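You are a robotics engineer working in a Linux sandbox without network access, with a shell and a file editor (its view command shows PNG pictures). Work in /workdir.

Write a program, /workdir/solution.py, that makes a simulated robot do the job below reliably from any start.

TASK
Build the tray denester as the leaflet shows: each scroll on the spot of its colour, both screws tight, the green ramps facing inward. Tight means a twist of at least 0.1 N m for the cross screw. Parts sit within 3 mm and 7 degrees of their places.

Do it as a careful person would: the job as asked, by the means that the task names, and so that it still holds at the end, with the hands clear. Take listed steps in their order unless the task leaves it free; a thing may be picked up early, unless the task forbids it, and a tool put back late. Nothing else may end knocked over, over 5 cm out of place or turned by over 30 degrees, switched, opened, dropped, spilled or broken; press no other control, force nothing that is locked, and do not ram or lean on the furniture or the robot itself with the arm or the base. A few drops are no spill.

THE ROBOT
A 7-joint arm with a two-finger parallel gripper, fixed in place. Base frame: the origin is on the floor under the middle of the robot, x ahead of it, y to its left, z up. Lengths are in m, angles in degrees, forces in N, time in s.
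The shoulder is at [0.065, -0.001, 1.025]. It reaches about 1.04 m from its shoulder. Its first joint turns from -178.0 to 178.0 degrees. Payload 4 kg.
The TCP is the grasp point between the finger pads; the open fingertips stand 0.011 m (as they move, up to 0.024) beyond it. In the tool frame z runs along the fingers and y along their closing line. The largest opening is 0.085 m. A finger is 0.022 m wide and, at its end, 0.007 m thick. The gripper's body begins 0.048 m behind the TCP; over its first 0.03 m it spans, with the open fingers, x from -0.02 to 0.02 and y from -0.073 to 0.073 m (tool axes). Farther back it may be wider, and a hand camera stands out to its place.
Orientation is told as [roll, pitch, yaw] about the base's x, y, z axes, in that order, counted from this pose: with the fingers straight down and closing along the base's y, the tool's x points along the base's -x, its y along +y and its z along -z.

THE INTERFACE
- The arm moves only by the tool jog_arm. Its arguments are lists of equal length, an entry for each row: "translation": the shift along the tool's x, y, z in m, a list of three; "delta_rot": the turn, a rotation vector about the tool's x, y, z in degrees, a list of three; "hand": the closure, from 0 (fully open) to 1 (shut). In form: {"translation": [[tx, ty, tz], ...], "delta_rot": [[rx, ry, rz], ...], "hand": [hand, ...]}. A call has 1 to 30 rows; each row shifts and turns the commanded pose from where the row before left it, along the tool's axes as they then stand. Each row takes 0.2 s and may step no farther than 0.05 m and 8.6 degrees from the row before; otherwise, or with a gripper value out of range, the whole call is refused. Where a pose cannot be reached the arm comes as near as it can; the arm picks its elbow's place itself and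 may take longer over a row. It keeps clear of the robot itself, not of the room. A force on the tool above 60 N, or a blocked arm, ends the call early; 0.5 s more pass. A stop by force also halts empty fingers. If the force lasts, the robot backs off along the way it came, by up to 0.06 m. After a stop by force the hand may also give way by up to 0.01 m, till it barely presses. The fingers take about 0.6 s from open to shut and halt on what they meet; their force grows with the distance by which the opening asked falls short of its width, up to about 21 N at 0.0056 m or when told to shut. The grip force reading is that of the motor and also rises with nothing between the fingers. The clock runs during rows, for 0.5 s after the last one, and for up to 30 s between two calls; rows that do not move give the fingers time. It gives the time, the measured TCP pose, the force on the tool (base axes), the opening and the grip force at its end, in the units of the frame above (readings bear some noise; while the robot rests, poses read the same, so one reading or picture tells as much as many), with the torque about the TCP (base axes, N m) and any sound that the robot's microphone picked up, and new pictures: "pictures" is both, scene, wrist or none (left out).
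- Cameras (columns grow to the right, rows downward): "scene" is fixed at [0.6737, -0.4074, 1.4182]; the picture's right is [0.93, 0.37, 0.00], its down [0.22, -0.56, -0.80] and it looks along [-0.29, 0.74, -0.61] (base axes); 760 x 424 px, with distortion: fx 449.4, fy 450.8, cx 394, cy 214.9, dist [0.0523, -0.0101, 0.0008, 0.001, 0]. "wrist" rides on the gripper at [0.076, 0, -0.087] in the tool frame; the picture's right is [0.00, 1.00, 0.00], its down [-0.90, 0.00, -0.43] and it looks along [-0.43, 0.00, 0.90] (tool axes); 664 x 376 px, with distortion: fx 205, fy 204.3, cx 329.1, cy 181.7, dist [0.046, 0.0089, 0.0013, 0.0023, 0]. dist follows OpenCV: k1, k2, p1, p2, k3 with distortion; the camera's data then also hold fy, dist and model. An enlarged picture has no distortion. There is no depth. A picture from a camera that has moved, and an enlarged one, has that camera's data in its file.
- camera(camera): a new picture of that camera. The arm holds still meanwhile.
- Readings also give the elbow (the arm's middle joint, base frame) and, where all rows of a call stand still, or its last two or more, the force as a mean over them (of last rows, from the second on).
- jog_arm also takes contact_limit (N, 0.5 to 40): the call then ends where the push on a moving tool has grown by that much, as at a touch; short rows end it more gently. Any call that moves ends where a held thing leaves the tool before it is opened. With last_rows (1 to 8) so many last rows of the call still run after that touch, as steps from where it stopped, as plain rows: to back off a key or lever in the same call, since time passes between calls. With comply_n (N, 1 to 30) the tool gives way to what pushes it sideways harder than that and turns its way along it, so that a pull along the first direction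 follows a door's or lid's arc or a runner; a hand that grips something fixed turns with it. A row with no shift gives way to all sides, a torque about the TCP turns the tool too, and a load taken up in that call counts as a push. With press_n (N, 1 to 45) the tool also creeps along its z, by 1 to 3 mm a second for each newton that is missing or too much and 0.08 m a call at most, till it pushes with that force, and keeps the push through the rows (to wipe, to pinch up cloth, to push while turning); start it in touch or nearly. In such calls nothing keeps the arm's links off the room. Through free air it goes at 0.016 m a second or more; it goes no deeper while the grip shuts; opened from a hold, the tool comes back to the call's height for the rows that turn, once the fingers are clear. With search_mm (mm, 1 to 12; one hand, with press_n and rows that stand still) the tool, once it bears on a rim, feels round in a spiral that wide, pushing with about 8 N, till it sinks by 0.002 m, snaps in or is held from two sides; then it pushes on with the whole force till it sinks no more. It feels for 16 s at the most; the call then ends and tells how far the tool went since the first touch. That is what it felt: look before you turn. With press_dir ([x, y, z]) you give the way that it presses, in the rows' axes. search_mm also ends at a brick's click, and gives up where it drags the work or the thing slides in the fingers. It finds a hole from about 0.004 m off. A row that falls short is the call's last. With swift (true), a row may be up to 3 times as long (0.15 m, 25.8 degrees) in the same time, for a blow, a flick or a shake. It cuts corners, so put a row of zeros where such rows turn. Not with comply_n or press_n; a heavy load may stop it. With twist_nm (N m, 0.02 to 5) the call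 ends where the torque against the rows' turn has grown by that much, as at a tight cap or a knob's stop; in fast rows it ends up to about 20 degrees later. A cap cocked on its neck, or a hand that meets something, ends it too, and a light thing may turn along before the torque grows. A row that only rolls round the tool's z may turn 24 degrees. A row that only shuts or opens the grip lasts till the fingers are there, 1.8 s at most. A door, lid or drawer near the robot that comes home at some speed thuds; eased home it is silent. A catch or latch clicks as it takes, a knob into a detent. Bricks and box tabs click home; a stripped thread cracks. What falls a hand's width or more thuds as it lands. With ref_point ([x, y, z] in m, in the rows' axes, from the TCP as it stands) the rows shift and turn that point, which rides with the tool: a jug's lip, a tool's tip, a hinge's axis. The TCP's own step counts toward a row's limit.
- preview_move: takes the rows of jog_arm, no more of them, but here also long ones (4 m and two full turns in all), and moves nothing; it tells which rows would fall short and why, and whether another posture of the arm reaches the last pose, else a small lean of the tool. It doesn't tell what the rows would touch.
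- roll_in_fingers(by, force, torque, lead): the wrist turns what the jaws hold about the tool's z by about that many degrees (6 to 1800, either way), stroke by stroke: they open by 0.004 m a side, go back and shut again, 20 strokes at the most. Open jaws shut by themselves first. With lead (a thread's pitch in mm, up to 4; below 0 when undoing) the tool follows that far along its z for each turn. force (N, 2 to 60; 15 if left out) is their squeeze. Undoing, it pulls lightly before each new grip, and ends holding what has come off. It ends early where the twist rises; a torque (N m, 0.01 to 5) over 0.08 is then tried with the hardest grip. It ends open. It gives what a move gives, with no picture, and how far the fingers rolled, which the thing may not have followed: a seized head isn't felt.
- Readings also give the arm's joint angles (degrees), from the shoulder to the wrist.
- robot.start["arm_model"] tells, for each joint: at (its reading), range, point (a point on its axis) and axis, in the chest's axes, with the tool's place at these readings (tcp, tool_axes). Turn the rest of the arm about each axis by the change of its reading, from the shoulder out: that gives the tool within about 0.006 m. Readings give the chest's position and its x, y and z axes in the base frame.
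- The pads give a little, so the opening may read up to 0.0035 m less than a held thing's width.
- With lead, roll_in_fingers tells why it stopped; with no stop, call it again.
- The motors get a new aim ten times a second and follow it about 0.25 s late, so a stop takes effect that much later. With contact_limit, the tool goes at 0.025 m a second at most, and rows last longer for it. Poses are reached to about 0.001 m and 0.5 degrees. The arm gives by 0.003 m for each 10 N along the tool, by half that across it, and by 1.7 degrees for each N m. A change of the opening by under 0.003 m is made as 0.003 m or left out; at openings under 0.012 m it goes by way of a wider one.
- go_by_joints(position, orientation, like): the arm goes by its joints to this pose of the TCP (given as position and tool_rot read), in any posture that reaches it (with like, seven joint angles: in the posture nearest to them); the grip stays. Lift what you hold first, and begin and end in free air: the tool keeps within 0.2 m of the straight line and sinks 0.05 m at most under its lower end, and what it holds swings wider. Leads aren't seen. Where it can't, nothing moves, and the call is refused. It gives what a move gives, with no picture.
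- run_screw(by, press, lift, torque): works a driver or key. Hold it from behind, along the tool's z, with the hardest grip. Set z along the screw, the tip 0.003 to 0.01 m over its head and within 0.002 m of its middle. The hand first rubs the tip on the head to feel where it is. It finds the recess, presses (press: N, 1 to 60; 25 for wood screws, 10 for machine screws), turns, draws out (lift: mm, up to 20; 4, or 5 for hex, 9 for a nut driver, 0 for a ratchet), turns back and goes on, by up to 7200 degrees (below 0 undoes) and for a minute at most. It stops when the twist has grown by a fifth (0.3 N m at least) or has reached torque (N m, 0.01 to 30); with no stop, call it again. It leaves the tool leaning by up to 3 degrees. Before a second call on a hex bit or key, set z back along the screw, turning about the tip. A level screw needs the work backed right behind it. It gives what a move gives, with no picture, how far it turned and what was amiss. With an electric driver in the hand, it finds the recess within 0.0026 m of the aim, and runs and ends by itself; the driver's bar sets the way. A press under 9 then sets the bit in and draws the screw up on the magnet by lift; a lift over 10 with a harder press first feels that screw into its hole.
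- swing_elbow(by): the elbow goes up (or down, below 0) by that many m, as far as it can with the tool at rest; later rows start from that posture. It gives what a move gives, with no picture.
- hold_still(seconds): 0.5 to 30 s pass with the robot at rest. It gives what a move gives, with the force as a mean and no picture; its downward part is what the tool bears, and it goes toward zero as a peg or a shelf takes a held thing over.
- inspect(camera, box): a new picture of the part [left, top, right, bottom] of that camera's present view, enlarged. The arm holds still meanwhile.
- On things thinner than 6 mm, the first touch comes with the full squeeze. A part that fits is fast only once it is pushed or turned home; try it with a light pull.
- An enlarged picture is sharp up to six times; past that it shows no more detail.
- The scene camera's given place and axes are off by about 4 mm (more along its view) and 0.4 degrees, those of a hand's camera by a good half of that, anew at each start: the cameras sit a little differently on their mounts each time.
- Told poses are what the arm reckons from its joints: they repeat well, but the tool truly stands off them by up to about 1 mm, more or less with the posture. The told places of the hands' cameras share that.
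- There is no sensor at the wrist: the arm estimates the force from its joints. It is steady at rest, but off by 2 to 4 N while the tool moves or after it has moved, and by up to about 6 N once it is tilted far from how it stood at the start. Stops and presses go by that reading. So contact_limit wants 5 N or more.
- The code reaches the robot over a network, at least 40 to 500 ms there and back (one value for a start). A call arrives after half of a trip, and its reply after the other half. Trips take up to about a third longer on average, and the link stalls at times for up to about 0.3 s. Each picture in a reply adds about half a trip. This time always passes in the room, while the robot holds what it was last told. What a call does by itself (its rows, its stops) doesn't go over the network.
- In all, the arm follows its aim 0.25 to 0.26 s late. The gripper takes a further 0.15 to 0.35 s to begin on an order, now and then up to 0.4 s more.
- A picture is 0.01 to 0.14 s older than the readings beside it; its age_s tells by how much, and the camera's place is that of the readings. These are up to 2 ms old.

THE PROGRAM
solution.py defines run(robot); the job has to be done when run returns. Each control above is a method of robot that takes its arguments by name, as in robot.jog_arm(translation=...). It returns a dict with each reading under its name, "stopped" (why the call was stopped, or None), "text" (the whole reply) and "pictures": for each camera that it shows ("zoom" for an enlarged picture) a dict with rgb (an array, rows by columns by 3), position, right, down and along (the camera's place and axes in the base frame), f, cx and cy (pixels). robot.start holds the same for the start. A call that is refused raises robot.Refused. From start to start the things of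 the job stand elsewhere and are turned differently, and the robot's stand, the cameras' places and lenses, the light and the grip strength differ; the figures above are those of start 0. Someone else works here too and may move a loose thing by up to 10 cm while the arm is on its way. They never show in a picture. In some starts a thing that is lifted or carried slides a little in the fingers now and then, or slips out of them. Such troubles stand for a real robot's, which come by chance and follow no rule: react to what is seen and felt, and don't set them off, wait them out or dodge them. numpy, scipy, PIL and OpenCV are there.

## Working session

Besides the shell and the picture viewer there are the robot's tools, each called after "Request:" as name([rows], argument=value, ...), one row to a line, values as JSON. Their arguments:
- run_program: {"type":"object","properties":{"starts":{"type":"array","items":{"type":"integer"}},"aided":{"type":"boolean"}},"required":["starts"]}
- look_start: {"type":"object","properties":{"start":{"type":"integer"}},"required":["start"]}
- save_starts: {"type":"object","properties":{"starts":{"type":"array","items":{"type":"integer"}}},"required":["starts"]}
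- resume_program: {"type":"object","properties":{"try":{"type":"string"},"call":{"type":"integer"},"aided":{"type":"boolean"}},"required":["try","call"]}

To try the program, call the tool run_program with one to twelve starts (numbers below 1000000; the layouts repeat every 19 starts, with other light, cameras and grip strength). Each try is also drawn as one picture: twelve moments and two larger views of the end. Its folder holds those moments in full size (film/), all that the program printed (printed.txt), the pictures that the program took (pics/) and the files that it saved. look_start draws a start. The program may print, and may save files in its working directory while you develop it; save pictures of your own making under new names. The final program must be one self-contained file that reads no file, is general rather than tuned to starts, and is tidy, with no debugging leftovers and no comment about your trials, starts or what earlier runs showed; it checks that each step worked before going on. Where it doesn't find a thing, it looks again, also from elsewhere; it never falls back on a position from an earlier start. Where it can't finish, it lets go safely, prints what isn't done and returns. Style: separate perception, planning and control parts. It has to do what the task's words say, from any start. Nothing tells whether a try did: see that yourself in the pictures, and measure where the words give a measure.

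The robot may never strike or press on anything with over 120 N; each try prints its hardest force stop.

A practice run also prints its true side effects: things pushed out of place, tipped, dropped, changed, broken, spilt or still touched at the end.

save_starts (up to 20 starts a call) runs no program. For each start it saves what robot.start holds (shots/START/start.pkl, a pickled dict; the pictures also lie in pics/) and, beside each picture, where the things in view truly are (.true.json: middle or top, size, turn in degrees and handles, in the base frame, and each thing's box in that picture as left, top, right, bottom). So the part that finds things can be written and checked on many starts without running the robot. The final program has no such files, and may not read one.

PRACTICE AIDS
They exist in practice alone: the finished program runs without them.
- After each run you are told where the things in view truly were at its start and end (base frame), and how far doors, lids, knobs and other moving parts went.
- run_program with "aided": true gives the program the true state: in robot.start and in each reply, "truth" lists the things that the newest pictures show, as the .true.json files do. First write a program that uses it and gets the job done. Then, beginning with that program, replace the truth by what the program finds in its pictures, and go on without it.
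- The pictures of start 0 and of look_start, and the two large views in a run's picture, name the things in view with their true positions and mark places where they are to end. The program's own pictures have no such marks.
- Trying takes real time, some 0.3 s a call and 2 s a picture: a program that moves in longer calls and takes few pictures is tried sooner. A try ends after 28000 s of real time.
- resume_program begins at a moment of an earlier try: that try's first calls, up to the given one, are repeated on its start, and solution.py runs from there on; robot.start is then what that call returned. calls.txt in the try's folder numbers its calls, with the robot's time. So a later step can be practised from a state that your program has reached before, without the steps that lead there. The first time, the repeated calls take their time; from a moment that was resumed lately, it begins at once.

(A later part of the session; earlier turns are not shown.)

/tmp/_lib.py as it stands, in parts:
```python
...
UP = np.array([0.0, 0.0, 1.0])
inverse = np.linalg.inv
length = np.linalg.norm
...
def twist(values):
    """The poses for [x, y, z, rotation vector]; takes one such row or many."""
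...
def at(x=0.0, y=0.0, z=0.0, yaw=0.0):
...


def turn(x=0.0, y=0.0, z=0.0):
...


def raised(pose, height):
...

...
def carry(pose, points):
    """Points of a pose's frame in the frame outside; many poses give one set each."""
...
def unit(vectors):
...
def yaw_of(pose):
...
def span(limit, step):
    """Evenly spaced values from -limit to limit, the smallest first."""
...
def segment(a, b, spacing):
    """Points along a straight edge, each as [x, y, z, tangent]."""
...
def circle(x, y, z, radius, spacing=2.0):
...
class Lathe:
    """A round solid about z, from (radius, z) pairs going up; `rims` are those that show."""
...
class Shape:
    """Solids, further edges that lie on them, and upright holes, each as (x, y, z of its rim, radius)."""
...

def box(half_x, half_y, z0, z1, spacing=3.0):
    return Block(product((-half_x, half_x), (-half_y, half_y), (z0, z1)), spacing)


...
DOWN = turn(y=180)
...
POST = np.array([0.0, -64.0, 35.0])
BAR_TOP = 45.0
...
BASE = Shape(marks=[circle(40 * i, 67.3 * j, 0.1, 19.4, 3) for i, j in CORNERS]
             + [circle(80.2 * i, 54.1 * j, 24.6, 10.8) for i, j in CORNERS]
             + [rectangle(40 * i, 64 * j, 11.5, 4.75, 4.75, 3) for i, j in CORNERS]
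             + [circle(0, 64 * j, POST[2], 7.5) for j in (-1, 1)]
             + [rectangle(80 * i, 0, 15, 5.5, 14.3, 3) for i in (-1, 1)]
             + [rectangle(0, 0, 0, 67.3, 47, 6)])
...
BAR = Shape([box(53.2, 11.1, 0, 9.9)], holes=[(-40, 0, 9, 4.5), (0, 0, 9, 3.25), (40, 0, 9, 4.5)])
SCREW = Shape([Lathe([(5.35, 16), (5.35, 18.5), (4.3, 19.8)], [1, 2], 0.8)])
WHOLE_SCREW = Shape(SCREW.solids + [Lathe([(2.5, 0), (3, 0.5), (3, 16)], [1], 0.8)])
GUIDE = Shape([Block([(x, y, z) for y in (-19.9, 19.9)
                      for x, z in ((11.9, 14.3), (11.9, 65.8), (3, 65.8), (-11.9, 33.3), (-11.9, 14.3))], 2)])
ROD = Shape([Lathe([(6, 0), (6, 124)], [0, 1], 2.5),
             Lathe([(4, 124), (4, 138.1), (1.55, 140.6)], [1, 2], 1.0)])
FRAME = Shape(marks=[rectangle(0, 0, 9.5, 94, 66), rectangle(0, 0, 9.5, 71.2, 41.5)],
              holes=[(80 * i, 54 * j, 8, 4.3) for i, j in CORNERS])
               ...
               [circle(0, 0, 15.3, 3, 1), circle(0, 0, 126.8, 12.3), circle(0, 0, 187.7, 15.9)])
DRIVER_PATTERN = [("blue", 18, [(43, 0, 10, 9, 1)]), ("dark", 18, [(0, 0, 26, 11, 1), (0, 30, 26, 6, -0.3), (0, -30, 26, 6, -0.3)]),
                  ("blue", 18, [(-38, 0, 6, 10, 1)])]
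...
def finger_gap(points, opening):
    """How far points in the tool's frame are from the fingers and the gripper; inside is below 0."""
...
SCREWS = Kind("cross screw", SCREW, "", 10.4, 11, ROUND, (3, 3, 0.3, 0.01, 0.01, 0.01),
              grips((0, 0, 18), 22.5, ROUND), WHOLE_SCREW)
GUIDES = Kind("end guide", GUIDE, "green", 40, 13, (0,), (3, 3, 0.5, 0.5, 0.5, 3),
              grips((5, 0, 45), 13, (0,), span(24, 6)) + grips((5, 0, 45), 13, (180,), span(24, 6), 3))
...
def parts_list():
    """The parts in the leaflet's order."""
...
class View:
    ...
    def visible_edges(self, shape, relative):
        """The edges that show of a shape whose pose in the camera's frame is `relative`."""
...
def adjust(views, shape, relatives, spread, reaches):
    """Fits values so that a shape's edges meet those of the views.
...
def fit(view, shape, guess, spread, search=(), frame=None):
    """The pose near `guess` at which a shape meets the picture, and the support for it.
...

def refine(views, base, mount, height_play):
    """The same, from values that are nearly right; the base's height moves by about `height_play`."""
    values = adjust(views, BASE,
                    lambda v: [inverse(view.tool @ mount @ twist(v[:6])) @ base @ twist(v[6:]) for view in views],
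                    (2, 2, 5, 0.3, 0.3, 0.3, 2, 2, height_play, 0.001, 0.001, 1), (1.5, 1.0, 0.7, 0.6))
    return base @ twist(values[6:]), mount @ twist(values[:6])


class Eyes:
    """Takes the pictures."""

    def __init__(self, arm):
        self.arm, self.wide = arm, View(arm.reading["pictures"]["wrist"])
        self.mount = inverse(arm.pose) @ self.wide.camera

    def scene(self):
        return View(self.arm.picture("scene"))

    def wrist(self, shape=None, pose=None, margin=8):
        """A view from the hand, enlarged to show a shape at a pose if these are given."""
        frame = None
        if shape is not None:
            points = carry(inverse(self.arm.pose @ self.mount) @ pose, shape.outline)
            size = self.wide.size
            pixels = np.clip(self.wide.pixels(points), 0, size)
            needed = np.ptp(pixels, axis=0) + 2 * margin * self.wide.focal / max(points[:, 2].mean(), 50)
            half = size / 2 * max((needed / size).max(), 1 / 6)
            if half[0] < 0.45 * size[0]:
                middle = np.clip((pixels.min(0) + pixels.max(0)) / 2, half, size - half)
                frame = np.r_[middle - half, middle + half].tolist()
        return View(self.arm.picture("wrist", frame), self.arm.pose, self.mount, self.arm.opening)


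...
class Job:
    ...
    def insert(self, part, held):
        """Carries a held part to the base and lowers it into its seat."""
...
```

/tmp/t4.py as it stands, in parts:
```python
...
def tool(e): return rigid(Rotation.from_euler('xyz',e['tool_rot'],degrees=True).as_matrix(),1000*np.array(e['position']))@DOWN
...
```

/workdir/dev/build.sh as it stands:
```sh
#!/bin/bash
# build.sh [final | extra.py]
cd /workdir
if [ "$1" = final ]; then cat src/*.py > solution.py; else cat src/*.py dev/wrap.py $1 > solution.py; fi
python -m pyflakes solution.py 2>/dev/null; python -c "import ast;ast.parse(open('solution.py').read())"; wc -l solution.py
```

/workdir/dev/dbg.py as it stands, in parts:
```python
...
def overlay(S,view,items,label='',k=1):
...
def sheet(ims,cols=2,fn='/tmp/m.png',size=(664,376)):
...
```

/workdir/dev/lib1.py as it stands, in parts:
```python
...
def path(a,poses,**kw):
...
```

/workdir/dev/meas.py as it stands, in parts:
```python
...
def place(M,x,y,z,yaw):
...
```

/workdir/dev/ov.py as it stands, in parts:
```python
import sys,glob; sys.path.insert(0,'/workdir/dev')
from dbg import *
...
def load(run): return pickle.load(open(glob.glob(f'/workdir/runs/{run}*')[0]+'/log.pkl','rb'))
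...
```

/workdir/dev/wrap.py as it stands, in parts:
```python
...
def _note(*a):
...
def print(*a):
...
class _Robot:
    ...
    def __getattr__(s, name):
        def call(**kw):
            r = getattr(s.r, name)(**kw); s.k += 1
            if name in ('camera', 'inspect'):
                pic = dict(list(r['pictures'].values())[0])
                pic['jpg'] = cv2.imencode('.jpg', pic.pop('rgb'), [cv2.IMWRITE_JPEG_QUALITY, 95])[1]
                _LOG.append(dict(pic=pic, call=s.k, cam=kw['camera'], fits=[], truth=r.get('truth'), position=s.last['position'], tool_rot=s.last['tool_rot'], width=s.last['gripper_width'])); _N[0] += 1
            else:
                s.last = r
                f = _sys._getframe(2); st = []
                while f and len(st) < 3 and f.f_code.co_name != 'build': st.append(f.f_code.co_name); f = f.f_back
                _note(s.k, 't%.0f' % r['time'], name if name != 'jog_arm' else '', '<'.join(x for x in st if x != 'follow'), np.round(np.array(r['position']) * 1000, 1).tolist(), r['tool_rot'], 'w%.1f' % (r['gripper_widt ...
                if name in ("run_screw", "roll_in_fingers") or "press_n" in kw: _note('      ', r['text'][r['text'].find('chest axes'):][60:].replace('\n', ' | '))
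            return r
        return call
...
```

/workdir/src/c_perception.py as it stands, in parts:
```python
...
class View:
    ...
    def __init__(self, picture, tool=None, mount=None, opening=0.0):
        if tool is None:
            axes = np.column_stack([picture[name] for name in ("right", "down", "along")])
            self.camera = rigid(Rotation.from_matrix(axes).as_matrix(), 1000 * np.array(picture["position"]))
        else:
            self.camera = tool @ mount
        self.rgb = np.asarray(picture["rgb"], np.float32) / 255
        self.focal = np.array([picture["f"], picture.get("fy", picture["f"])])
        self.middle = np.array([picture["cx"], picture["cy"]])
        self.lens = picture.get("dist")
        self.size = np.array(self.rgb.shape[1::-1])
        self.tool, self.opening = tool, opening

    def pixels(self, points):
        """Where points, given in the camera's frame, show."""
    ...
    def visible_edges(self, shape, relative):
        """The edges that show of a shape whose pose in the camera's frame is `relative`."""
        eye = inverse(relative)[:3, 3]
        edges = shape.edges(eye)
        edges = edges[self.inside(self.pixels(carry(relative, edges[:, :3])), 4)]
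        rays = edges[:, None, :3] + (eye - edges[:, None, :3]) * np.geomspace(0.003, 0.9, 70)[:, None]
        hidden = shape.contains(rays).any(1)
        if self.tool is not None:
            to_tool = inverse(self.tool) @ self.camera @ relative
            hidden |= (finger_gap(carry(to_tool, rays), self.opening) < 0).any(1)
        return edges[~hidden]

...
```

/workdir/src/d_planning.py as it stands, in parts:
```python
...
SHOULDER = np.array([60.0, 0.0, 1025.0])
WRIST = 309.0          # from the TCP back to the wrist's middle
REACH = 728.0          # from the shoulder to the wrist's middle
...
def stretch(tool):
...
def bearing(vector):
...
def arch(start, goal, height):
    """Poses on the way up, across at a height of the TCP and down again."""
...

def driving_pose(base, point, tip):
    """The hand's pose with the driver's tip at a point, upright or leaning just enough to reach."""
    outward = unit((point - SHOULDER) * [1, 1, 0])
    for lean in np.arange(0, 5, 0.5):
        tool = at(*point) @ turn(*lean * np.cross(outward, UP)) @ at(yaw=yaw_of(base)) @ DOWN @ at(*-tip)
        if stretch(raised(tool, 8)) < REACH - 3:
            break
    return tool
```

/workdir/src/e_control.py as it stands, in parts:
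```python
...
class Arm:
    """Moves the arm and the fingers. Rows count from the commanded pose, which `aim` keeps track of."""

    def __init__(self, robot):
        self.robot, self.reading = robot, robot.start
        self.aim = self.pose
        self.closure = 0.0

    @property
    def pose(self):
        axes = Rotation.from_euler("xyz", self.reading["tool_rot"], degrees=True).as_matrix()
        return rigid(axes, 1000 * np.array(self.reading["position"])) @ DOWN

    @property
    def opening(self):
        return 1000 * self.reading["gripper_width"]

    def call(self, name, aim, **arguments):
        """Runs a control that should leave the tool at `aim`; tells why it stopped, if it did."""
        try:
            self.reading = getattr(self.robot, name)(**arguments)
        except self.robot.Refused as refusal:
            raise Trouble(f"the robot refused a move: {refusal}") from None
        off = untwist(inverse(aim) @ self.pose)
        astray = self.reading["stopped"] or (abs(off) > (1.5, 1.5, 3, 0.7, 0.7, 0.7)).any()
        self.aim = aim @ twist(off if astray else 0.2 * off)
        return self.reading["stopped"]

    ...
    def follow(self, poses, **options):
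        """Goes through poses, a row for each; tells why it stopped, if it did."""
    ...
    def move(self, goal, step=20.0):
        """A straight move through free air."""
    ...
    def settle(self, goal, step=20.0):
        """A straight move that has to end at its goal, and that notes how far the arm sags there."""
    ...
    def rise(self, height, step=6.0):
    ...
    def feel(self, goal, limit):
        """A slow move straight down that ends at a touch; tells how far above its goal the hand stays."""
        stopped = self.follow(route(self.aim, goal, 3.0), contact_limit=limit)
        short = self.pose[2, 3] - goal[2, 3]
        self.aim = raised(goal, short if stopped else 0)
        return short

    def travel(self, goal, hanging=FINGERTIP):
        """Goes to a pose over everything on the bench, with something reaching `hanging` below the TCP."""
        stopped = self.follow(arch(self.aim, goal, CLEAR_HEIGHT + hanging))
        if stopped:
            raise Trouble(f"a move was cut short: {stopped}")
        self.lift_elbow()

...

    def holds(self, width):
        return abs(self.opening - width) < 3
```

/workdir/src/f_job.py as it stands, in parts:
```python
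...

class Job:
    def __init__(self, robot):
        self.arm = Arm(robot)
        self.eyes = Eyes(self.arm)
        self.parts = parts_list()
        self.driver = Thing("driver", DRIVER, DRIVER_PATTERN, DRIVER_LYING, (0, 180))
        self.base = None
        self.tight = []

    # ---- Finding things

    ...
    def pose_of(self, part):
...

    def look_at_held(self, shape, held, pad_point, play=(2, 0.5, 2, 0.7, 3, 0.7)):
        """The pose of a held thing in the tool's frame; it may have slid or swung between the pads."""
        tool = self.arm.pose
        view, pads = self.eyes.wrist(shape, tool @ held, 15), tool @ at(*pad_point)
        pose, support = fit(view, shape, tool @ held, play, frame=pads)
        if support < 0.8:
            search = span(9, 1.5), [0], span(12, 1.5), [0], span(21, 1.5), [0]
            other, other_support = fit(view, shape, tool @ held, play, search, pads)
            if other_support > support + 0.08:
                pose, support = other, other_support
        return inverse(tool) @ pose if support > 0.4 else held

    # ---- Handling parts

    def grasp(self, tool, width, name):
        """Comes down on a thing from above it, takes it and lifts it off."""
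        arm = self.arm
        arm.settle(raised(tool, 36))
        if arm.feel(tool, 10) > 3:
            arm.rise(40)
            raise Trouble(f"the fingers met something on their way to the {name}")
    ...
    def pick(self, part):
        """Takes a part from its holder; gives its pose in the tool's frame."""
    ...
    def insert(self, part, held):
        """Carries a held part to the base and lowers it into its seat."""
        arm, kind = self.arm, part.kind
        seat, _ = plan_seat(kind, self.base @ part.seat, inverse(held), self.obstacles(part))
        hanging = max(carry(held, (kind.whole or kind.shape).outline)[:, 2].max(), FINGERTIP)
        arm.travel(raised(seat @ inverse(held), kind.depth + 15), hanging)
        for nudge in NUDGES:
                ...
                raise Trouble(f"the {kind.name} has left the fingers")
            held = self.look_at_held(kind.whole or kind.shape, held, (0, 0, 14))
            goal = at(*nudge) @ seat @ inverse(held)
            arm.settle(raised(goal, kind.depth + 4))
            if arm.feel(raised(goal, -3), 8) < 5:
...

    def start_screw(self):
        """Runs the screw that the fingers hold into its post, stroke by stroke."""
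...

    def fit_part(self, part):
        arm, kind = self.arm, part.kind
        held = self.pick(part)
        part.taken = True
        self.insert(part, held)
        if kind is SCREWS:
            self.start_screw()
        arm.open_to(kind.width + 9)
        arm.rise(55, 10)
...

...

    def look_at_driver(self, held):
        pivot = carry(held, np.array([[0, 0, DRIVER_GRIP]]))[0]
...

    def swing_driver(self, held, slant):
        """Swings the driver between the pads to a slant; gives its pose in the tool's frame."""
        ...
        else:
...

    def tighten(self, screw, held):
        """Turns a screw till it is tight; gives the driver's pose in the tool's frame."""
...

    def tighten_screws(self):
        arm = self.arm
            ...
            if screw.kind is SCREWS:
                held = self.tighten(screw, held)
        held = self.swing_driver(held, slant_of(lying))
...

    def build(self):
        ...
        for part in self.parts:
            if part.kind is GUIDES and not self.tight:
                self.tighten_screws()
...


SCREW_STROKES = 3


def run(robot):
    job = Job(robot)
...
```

View /tmp/m.png

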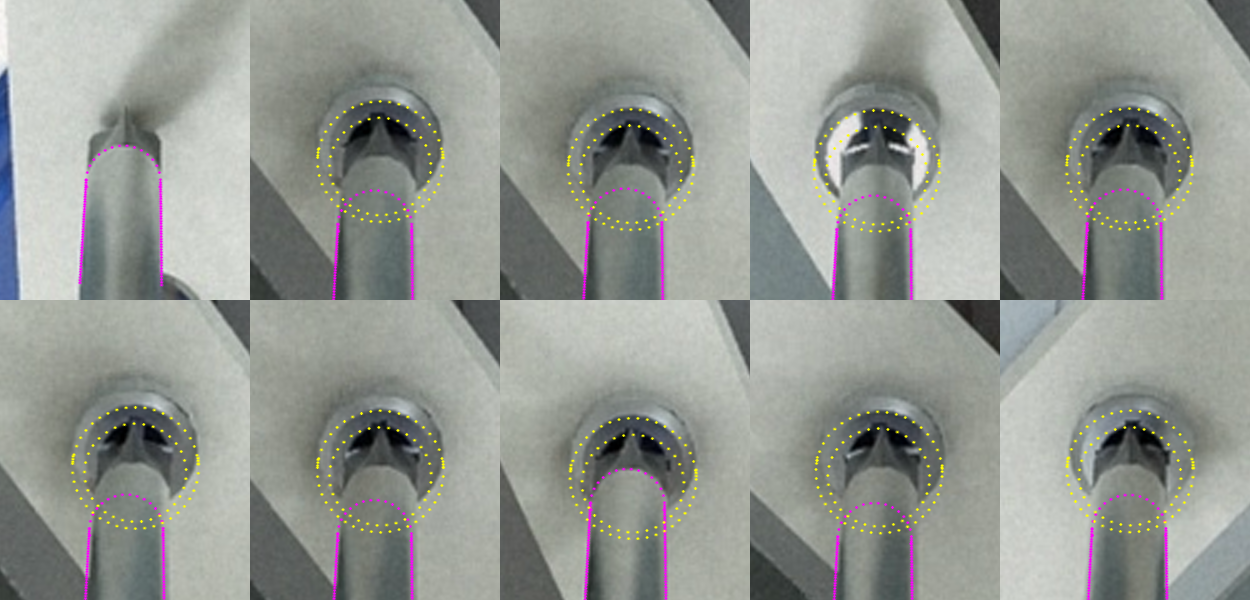

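```bash
cd /workdir; python - <<'E'
import re
def sub(f,a,b):
    s=open(f).read(); assert s.count(a)==1,(f,a[:60],s.count(a)); open(f,'w').write(s.replace(a,b))
sub('src/a_geometry.py','''def box(half_x''','''class Group:
    """Shapes at their poses, as one shape. Only edges within `radius` of its z axis count.

    `screens` are further shapes at poses, which only hide edges.
    """

    def __init__(self, members, radius, screens=()):
        self.members, self.radius, self.screens = members, radius, list(screens)

    def edges(self, eye):
        found = []
        for shape, pose in self.members:
            edges = shape.edges(carry(inverse(pose), eye[None])[0])
            found.append(np.c_[carry(pose, edges[:, :3]), edges[:, 3:] @ pose[:3, :3].T])
        found = np.vstack(found)
        return found[np.hypot(found[:, 0], found[:, 1]) < self.radius]

    def contains(self, points):
        return np.any([shape.contains(carry(inverse(pose), points)) for shape, pose in self.members + self.screens], axis=0)


def box(half_x''')
sub('src/a_geometry.py','class Group:','class Group(Shape):')
sub('src/b_kit.py','''DRIVER_PATTERN =''','''BIT = Shape([Lathe([(3, 4.5), (3, 40)], [], 0.8)],
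            [circle(0, 0, 16.5, 3, 0.4)] + [segment((0, 3 * j, 4.4), (0, j, 3), 0.4) for j in (-1, 1)])
DRIVER_PATTERN =''')
s=open('src/c_perception.py').read()
a=s.index('def refine('); b=s.index('class Eyes')
s=s[:a]+'''def refine(views, base, mount, height_play):
    """The same, from values that are nearly right; the base's height moves by about `height_play`.

    In each view the hand may stand a little off its told place.
    """
    def relatives(values):
        return [inverse(view.tool @ at(*off) @ mount @ twist(values[:6])) @ base @ twist(values[6:12])
                for view, off in zip(views, values[12:].reshape(-1, 3))]

    spread = (2, 2, 5, 0.5, 0.5, 0.5, 2, 2, height_play, 0.001, 0.001, 1) + (0.5, 0.5, 0.5) * len(views)
    values = adjust(views, BASE, relatives, spread, (1.5, 1.0, 0.7, 0.6))
    return base @ twist(values[6:12]), mount @ twist(values[:6])


'''+s[b:]
open('src/c_perception.py','w').write(s)
E
cat > /tmp/a6.py <<'E'
import sys,re; sys.path.insert(0,'/workdir/dev')
from ov import *
from _lib import *
import time
M={0:([77.46,3.34,-91.73,-20.25,-20.28,88.46],[491.24,434.94,769.9,0,0,-45.26]),1:([74.05,2.25,-86.58,-19.66,-19.73,88.42],[655.2,59.68,770.5,0,0,-90.34]),2:([75.15,0.17,-90.13,-19.97,-20.08,88.31],[455.14,400.55,769.8,0,0,-44.89])}
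ims=[]
for s in (0,1,2):
    L=load(f'022_start{s}'); m,b=map(twist,M[s]); parts=parts_list(); done=set()
    for i,e in enumerate(L):
        if not e['fits']: continue
        f=e['fits'][0]; W=dict(BLUE=35.3,YELLOW=35.3,BAR=22,WHOLE_SCREW=10.4,GUIDE=40,ROD=11.9,FRAME=24).get(f[0])
        if W is None or abs(f[6]-W)>2: continue
        v=view(e); cam=v.camera; v.camera=v.tool@m; hp=v.camera@inverse(cam)@f[1]
        part=min((p for p in parts if (p.kind.whole or p.kind.shape) is shape(f[0])),key=lambda p:length((b@p.seat)[:2,3]-hp[:2,3]))
        k=parts.index(part)
        if k in done: continue
        done.add(k); seat=b@part.seat; t=time.time()
        G=Group([(BASE,inverse(part.seat))]+[(p.kind.shape,inverse(part.seat)@p.seat) for p in parts[:k]],120 if f[0]=='FRAME' else 60,[(shape(f[0]),inverse(seat)@hp)])
        p,sup=fit(v,G,seat,(1,1,.01,.01,.01,.01))
        print(s,i,f[0],(v.tool[:3,:3].T@(p[:3,3]-seat[:3,3]))[:2].round(1),'%.2f'%sup,len(v.visible_edges(G,inverse(v.camera)@p)),'%.1fs'%(time.time()-t))
        if s==1 and k in(0,3,4,6,8,9,10,13,14): ims.append(overlay(S,v,[(G,p)]))
sheet(ims,3,size=(500,283))
E
python /tmp/a6.py
```

```text
0 10 BLUE [0.1 0.6] 0.91 54 0.1s
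0 14 YELLOW [0.3 0.3] 0.89 47 0.0s
0 18 YELLOW [-0.4  0.4] 0.74 58 0.0s
0 22 BLUE [-0.1 -0. ] 0.81 64 0.0s
0 27 BAR [ 0.3 -0.2] 0.59 164 0.2s
0 31 BAR [-0.2 -0.1] 0.41 158 0.2s
0 35 WHOLE_SCREW [-0.3  0.3] 0.85 220 0.2s
0 39 WHOLE_SCREW [-1.1  0.3] 0.83 222 0.2s
0 54 GUIDE [0.1 0.1] 0.84 76 0.0s
0 58 GUIDE [0.2 0.4] 0.69 75 0.0s
0 62 ROD [ 0.6 -0.3] 0.41 290 0.2s
0 66 ROD [-0.5 -0.5] 0.50 307 0.2s
0 70 ROD [ 0. -0.] 0.54 297 0.2s
0 74 ROD [-0.4  0.1] 0.47 306 0.2s
0 79 FRAME [ 0.1 -0.4] 0.17 2175 1.4s
1 10 BLUE [-0.2  0.3] 0.89 54 0.0s
1 14 YELLOW [-0.5 -0. ] 0.90 48 0.0s
1 18 YELLOW [-0.8 -0.1] 0.72 57 0.0s
1 22 BLUE [-0.6 -0.4] 0.77 65 0.0s
1 28 BAR [0.1 0.2] 0.57 162 0.2s
1 32 BAR [-0.7  0.3] 0.46 170 0.2s
1 36 WHOLE_SCREW [-0.  -0.7] 0.81 223 0.2s
1 40 WHOLE_SCREW [-0.1  0.1] 0.87 220 0.2s
1 54 GUIDE [-0.1  0. ] 0.73 75 0.0s
1 58 GUIDE [-0.5 -0.6] 0.70 89 0.1s
1 62 ROD [ 0.9 -0.1] 0.58 304 0.2s
1 66 ROD [-1.   0.3] 0.54 323 0.2s
1 70 ROD [0.4 0.1] 0.57 302 0.2s
1 74 ROD [-0.   0.2] 0.47 302 0.2s
1 79 FRAME [-0.4 -0.9] 0.22 2172 1.4s
2 10 BLUE [-0.7 -0.2] 0.91 55 0.0s
2 17 YELLOW [-0.7 -0.4] 0.90 48 0.0s
2 24 YELLOW [-0.6 -0.1] 0.75 57 0.0s
2 28 BLUE [-0.6 -0.2] 0.70 64 0.0s
2 33 BAR [-0.3 -0.5] 0.55 173 0.1s
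2 37 BAR [-0.3 -0.2] 0.49 176 0.2s
2 41 WHOLE_SCREW [ 0.6 -0.3] 0.72 226 0.2s
2 45 WHOLE_SCREW [ 0.  -0.3] 0.85 225 0.2s
2 60 GUIDE [0.3 0.1] 0.91 77 0.0s
2 64 GUIDE [-0.5 -0.2] 0.85 75 0.1s
2 68 ROD [-0.8  0.3] 0.66 300 0.2s
2 72 ROD [-0.7  0.6] 0.57 320 0.2s
2 76 ROD [-0.8  0.5] 0.51 304 0.2s
2 80 ROD [-1.   0.2] 0.55 309 0.2s
2 85 FRAME [-0.1 -1.1] 0.26 2269 1.4s
```

View /tmp/m.png

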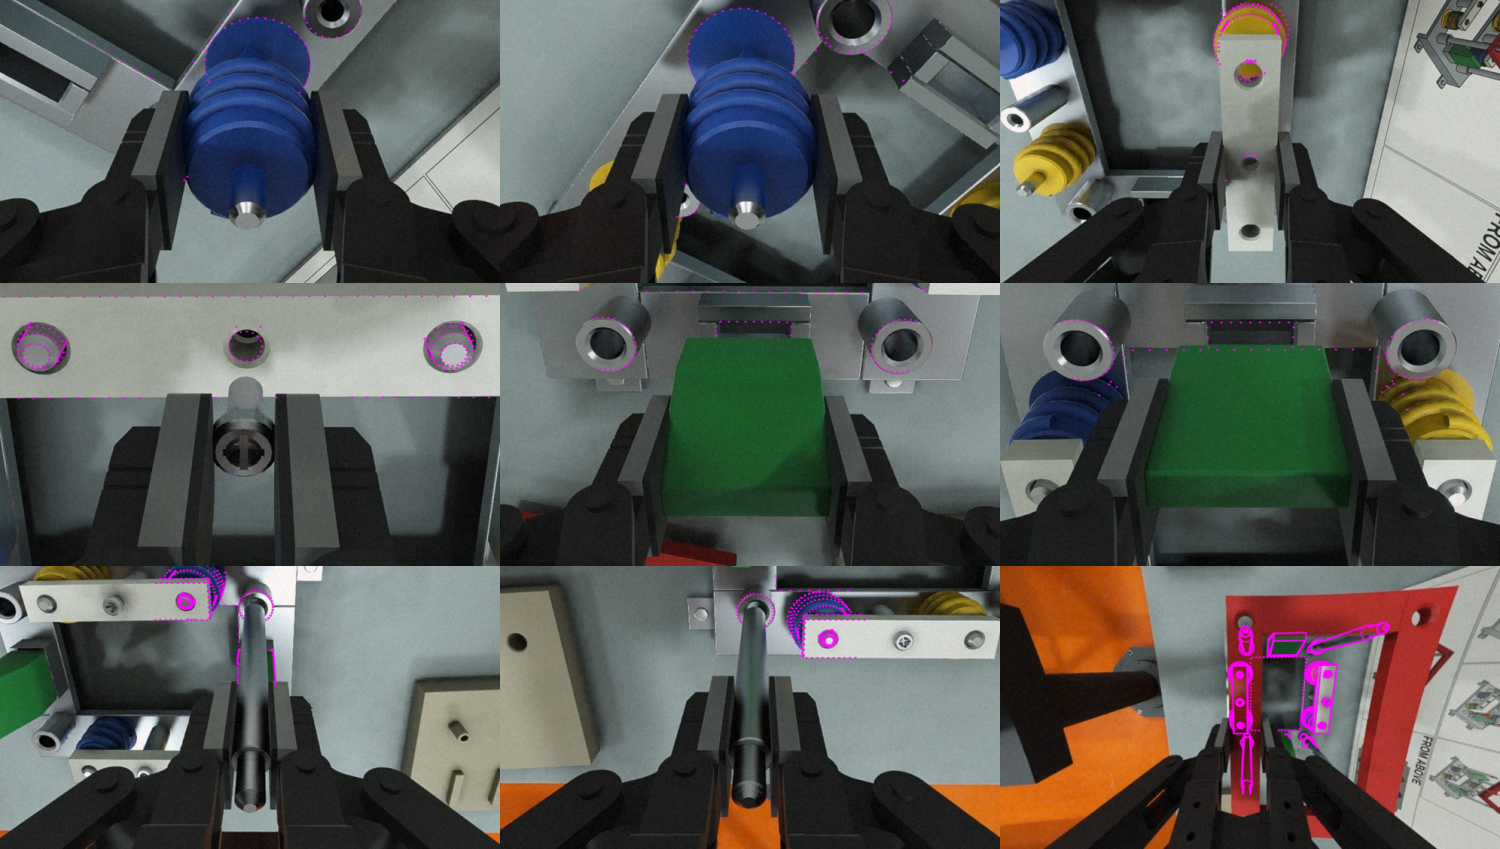

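```bash
cd /workdir; python - <<'E'
def sub(f,a,b):
    s=open(f).read(); assert s.count(a)==1,(f,a[:60],s.count(a)); open(f,'w').write(s.replace(a,b))
s=open('src/a_geometry.py').read(); a=s.index('class Group'); b=s.index('def box(half_x'); open('src/a_geometry.py','w').write(s[:a]+s[b:])
sub('src/c_perception.py','''        self.tool, self.opening = tool, opening
''','''        self.tool, self.opening = tool, opening
        self.screens = []  # shapes, with their poses, that may hide what is looked for
''')
sub('src/c_perception.py','''        if self.tool is not None:
            to_tool = inverse(self.tool) @ self.camera @ relative
            hidden |= (finger_gap(carry(to_tool, rays), self.opening) < 0).any(1)
''','''        rays = carry(self.camera @ relative, rays)
        for screen, pose in self.screens:
            hidden |= screen.contains(carry(inverse(pose), rays)).any(1)
        if self.tool is not None:
            hidden |= (finger_gap(carry(inverse(self.tool), rays), self.opening) < 0).any(1)
''')
s=open('/tmp/a6.py').read()
a=s.index("        G=Group"); b=s.index("        print(s,i")
s=s[:a]+'''        G,seat=(BAR,b@at(0,part.seat[1,3],35)) if part.kind is SCREWS else (BASE,b)
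        v.screens=[(shape(f[0]),hp)]+[(p.kind.shape,b@p.seat) for p in parts[:k] if G is BASE]
        p,sup=fit(v,G,seat,(1,1,.01,.01,.01,.01))
'''+s[b:]
open('/tmp/a6.py','w').write(s)
E
python /tmp/a6.py | paste - - -
```

```text
0 10 BLUE [0.2 0.7] 0.93 74 0.1s	0 14 YELLOW [0.3 0.3] 0.83 54 0.0s	0 18 YELLOW [-0.3  0.4] 0.75 68 0.0s
0 22 BLUE [-0.1 -0. ] 0.71 94 0.0s	0 27 BAR [0.4 0.7] 0.60 110 0.1s	0 31 BAR [-0.  -0.3] 0.63 91 0.1s
0 35 WHOLE_SCREW [-0.2  0.2] 0.83 113 0.0s	0 39 WHOLE_SCREW [-1.3  0.4] 0.96 113 0.0s	0 54 GUIDE [0.1 0.1] 0.80 96 0.0s
0 58 GUIDE [0.1 0.7] 0.85 96 0.1s	0 62 ROD [-0.4 -0.6] 0.55 137 0.2s	0 66 ROD [-0.4 -1. ] 0.49 124 0.2s
0 70 ROD [-0.5 -0.3] 0.60 88 0.1s	0 74 ROD [-0.3 -0.1] 0.65 78 0.1s	0 79 FRAME [ 1.5 -0.1] 0.17 225 0.2s
1 10 BLUE [-0.1  0.4] 0.93 74 0.0s	1 14 YELLOW [-0.6 -0. ] 0.81 58 0.0s	1 18 YELLOW [-0.8 -0.1] 0.77 70 0.0s
1 22 BLUE [-0.6 -0.4] 0.70 102 0.1s	1 28 BAR [-0.2  0.3] 0.67 109 0.1s	1 32 BAR [-1.2  0.3] 0.75 97 0.1s
1 36 WHOLE_SCREW [ 0.1 -0.2] 0.82 116 0.0s	1 40 WHOLE_SCREW [-0.   0.2] 0.80 115 0.0s	1 54 GUIDE [-0.2  0. ] 0.74 96 0.0s
1 58 GUIDE [-0.4 -0.6] 0.59 143 0.1s	1 62 ROD [ 0.1 -0.8] 0.62 148 0.2s	1 66 ROD [-0.6 -0.2] 0.59 139 0.2s
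1 70 ROD [0.6 0. ] 0.68 94 0.1s	1 74 ROD [-0.8  0.3] 0.71 68 0.1s	1 79 FRAME [-0.3 -1. ] 0.40 228 0.2s
2 10 BLUE [-0.5 -0.2] 0.97 70 0.0s	2 17 YELLOW [-0.7 -0.4] 0.86 56 0.0s	2 24 YELLOW [-0.5 -0.1] 0.77 70 0.0s
2 28 BLUE [-0.6 -0.2] 0.65 97 0.0s	2 33 BAR [-0.5 -0.3] 0.75 125 0.1s	2 37 BAR [-0.6 -0.4] 0.77 93 0.1s
2 41 WHOLE_SCREW [ 0.8 -0.4] 0.80 115 0.0s	2 45 WHOLE_SCREW [ 0.1 -0.4] 0.79 117 0.0s	2 60 GUIDE [0.3 0. ] 0.85 96 0.1s
2 64 GUIDE [-0.3 -0.2] 0.78 131 0.1s	2 68 ROD [ 0.2 -0.1] 0.56 122 0.1s	2 72 ROD [-0.8 -0.3] 0.68 127 0.1s
2 76 ROD [ 0.2 -0.1] 0.66 76 0.1s	2 80 ROD [-0.9 -0.2] 0.67 86 0.1s	2 85 FRAME [-0.3 -1. ] 0.33 235 0.2s
```

```bash
cd /workdir; python - <<'E'
def sub(f,a,b):
    s=open(f).read(); assert s.count(a)==1,(f,a[:60],s.count(a)); open(f,'w').write(s.replace(a,b))
def cut(f,a,b,new):
    s=open(f).read(); i=s.index(a); j=s.index(b,i) if b else len(s); open(f,'w').write(s[:i]+new+s[j:])
C='src/e_control.py'; J='src/f_job.py'; P='src/d_planning.py'
sub(C,'''    def call(self, name, aim, **arguments):
        """Runs a control that should leave the tool at `aim`; tells why it stopped, if it did."""''','''    @property
    def roll(self):
        return self.reading["joint angles"][6]

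    def call(self, name, aim, loaded=False, **arguments):
        """Runs a control that should leave the tool at `aim`; tells why it stopped, if it did.

        Unless the arm gives under a load, what it misses by is put down to the commanded pose.
        """''')
sub(C,'''        astray = self.reading["stopped"] or (abs(off) > (1.5, 1.5, 3, 0.7, 0.7, 0.7)).any()
        self.aim = aim @ twist(off if astray else 0.2 * off)
''','''        astray = (abs(off) > (1.5, 1.5, 3, 0.7, 0.7, 0.7)).any()
        self.aim = aim @ twist(off * (1 if self.reading["stopped"] else 0 if loaded else 1 if astray else 0.2))
''')
sub(C,'''        self.aim = raised(goal, short if stopped else 0)
''','''        self.aim = raised(goal, short if stopped else 0)
''')
sub(C,'''contact_limit=limit)''','''loaded=True, contact_limit=limit)''')
sub(C,'''        stopped = self.follow(arch(''','''        if abs(self.roll) > 145:
            self.follow([self.aim @ at(yaw=np.sign(self.roll) * angle) for angle in (15, 30, 45)])
        stopped = self.follow(arch(''')
sub(C,'''    def holds(''','''    def twist_felt(self):
        """The twist (N m) with which the work resists a clockwise turn."""
        readings = []
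        for _ in range(4):
            self.call("hold_still", self.aim, loaded=True, seconds=0.5)
            readings.append(self.reading["wrist_torque"][2])
        return np.mean(readings)

    def holds(''')
cut(P,'def driving_pose',None,'''def driving_frame(point, yaw, tip):
    """A frame at a point whose z leads up to the wrist: upright, or leaning just enough to reach."""
    outward = unit((point - SHOULDER) * [1, 1, 0])
    for lean in np.arange(0, 6, 0.5):
        frame = at(*point) @ turn(*lean * np.cross(outward, UP)) @ at(yaw=yaw)
        if stretch(driving_pose(frame, tip, 14)) < REACH - 3:
            break
    return frame


def driving_pose(frame, tip, height, yaw=0.0):
    """The hand's pose with both its wrist and the driver's tip on the z axis of a frame."""
    aligned = turn(*np.degrees(np.cross(unit(tip + WRIST * UP), UP)))
    return frame @ at(z=height, yaw=yaw) @ DOWN @ aligned @ at(*-tip)


''')
cut(J,'    def look_at_held','    # ---- Handling','''    def look_at_held(self, part, held):
        """The pose of a held part in the tool's frame, and how far its seat shows from where it should be."""
        tool, shape = self.arm.pose, part.kind.whole or part.kind.shape
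        view, pads = self.eyes.wrist(shape, tool @ held, 18), tool @ at(z=14)
        pose, support = fit(view, shape, tool @ held, (1.5, 0.7, 0.7, 0.01, 0.01, 0.7), frame=pads)
        if support < 0.8:
            search = span(3, 1.5), [0], span(15, 1.5), [0], span(21, 1.5), [0]
            other, other_support = fit(view, shape, tool @ held, (1, 0.7, 2, 0.7, 3, 0.7), search, pads)
            if other_support > support + 0.15:
                pose, support = other, other_support
        if support < 0.4:
            pose = tool @ held
        view.screens = [(shape, pose)]
        if part.kind is SCREWS:
            landmark, expected = BAR, self.base @ at(*part.seat[:2, 3], POST[2])
        else:
            landmark, expected = BASE, self.base
            view.screens += [(other.kind.shape, self.pose_of(other)) for other in self.parts if other.placed]
        seen, support = fit(view, landmark, expected, (1, 1, 0.01, 0.01, 0.01, 0.01))
        return inverse(tool) @ pose, (seen[:3, 3] - expected[:3, 3]) * (support > 0.5)

''')
sub(J,'''            held = self.look_at_held(kind.whole or kind.shape, held, (0, 0, 14))
            goal = at(*nudge) @ seat @ inverse(held)
''','''            held, off = self.look_at_held(part, held)
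            goal = at(*off[:2] + nudge) @ seat @ inverse(held)
''')
cut(J,'    def start_screw','    def fit_part','')
sub(J,'''            self.start_screw()
''','''            arm.call("roll_in_fingers", arm.aim, by=1620, lead=1)
''')
sub(J,'''        held = self.pick(part)
''','''        for tries_left in (2, 1, 0):
            try:
                held = self.pick(part)
                break
            except Trouble as trouble:
                print(trouble)
                if not tries_left:
                    raise
''')
cut(J,'    def look_at_driver','    def swing_driver','')
cut(J,'    def tighten(self','    def tighten_screws','''    def look_at_tip(self, tip):
        """A view of the driver's tip over a bar, and the tip's place in the tool's frame."""
        guess = self.arm.pose @ at(*tip) @ DOWN
        view = self.eyes.wrist(BIT, guess, 22)
        search = span(14, 0.5), span(2, 0.5), [0], [0], [0], [0]
        pose, support = fit(view, BIT, guess, (2, 1, 0.01, 0.01, 0.01, 0.01), search)
        return view, (inverse(self.arm.pose) @ pose)[:3, 3] if support > 0.6 else tip

    def gauge(self, screw, tip):
        """Touches the bar beside a screw; gives the tip in the tool's frame and the screw's foot on the bar."""
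        arm, seat = self.arm, self.base @ screw.seat
        frame = driving_frame(carry(self.base, np.array([[18, screw.seat[1, 3], BAR_TOP]]))[0], yaw_of(self.base), tip)
        arm.move(driving_pose(frame, tip, 14))
        _, tip = self.look_at_tip(tip)
        arm.settle(driving_pose(frame, tip, 12))
        tip = tip + (arm.feel(driving_pose(frame, tip, -10), 6) - 10) * UP
        view, tip = self.look_at_tip(tip)
        head, support = fit(view, SCREW, raised(seat, 0.5), (1, 1, 0.01, 0.01, 0.01, 0.01),
                            (span(3, 0.5), span(3, 0.5), [0], [0], [0], [0]))
        arm.rise(14)
        return tip, np.r_[(head if support > 0.6 else seat)[:2, 3], frame[2, 3]]

    def drive(self, foot, tip):
        """One stroke of the driver; tells whether the screw is tight after it."""
        arm = self.arm
        frame = driving_frame(foot, bearing(foot - SHOULDER) - 180, tip)
        arm.settle(driving_pose(frame, tip, 12, STROKE))
        pressing = arm.feel(driving_pose(frame, tip, -4, STROKE), 6) - 9
        arm.follow([driving_pose(frame, tip, pressing, STROKE)], loaded=True)
        stopped = arm.follow([driving_pose(frame, tip, pressing - (STROKE - yaw) / 360, yaw)
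                              for yaw in np.linspace(STROKE, -STROKE, 31)[1:]], loaded=True, twist_nm=0.3)
        tight = False
        if stopped:
            yaw = yaw_of(inverse(frame) @ arm.pose @ DOWN)
            for more in (0, 6, 12, 18, 24, 30):
                arm.follow([driving_pose(frame, tip, pressing - 0.7, yaw - more)], loaded=True)
                felt = arm.twist_felt()
                print("felt", more, round(felt, 2), round(pressing + 5, 1))
                tight = more > 0 and felt > TIGHT
                if tight:
                    break
            arm.follow([driving_pose(frame, tip, pressing, yaw - more + 4)], loaded=True)
        arm.move(raised(arm.aim, 12 - pressing), 3)
        return tight

    def tighten(self, screw, tip):
        """Turns a screw till it is tight; gives the driver's tip in the tool's frame."""
        for _ in range(4):
            tip, foot = self.gauge(screw, tip)
            print("tip", tip.round(1))
            if any(self.drive(foot, tip) for _ in range(3)):
                self.tight.append(screw)
                break
        return tip

''')
sub(J,'''                held = self.tighten(screw, held)''','''                held[:3, 3] = self.tighten(screw, held[:3, 3])''')
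sub(J,'''SCREW_STROKES = 3


''','')
sub(J,'''

class Job''','''
STROKE = 130.0  # the driver turns from this far to one side of the wrist's middle to the other
TIGHT = 0.3     # N m, with room for the arm's rough reading


class Job''')
sub(J,'''            if part.kind is GUIDES and not self.tight:''','''            if part is next(other for other in self.parts if other.kind is GUIDES):''')
sub('dev/wrap.py','''if name in ("run_screw", "roll_in_fingers") or "press_n" in kw: _note('      ', r['text'][r['text'].find('chest axes'):][60:].replace('\\n', ' | '))''','''if name == "hold_still": _OUT[-1] = '   Tz %s' % r['wrist_torque'][2]''')
sub('dev/wrap.py','''('turned %s' % r['turned']) if 'turned' in r else \'\'''','''('rolled %s' % r['fingers rolled']) if 'fingers rolled' in r else \'\'''')
E
dev/build.sh; nproc
```

```text
1322 solution.py
2
```

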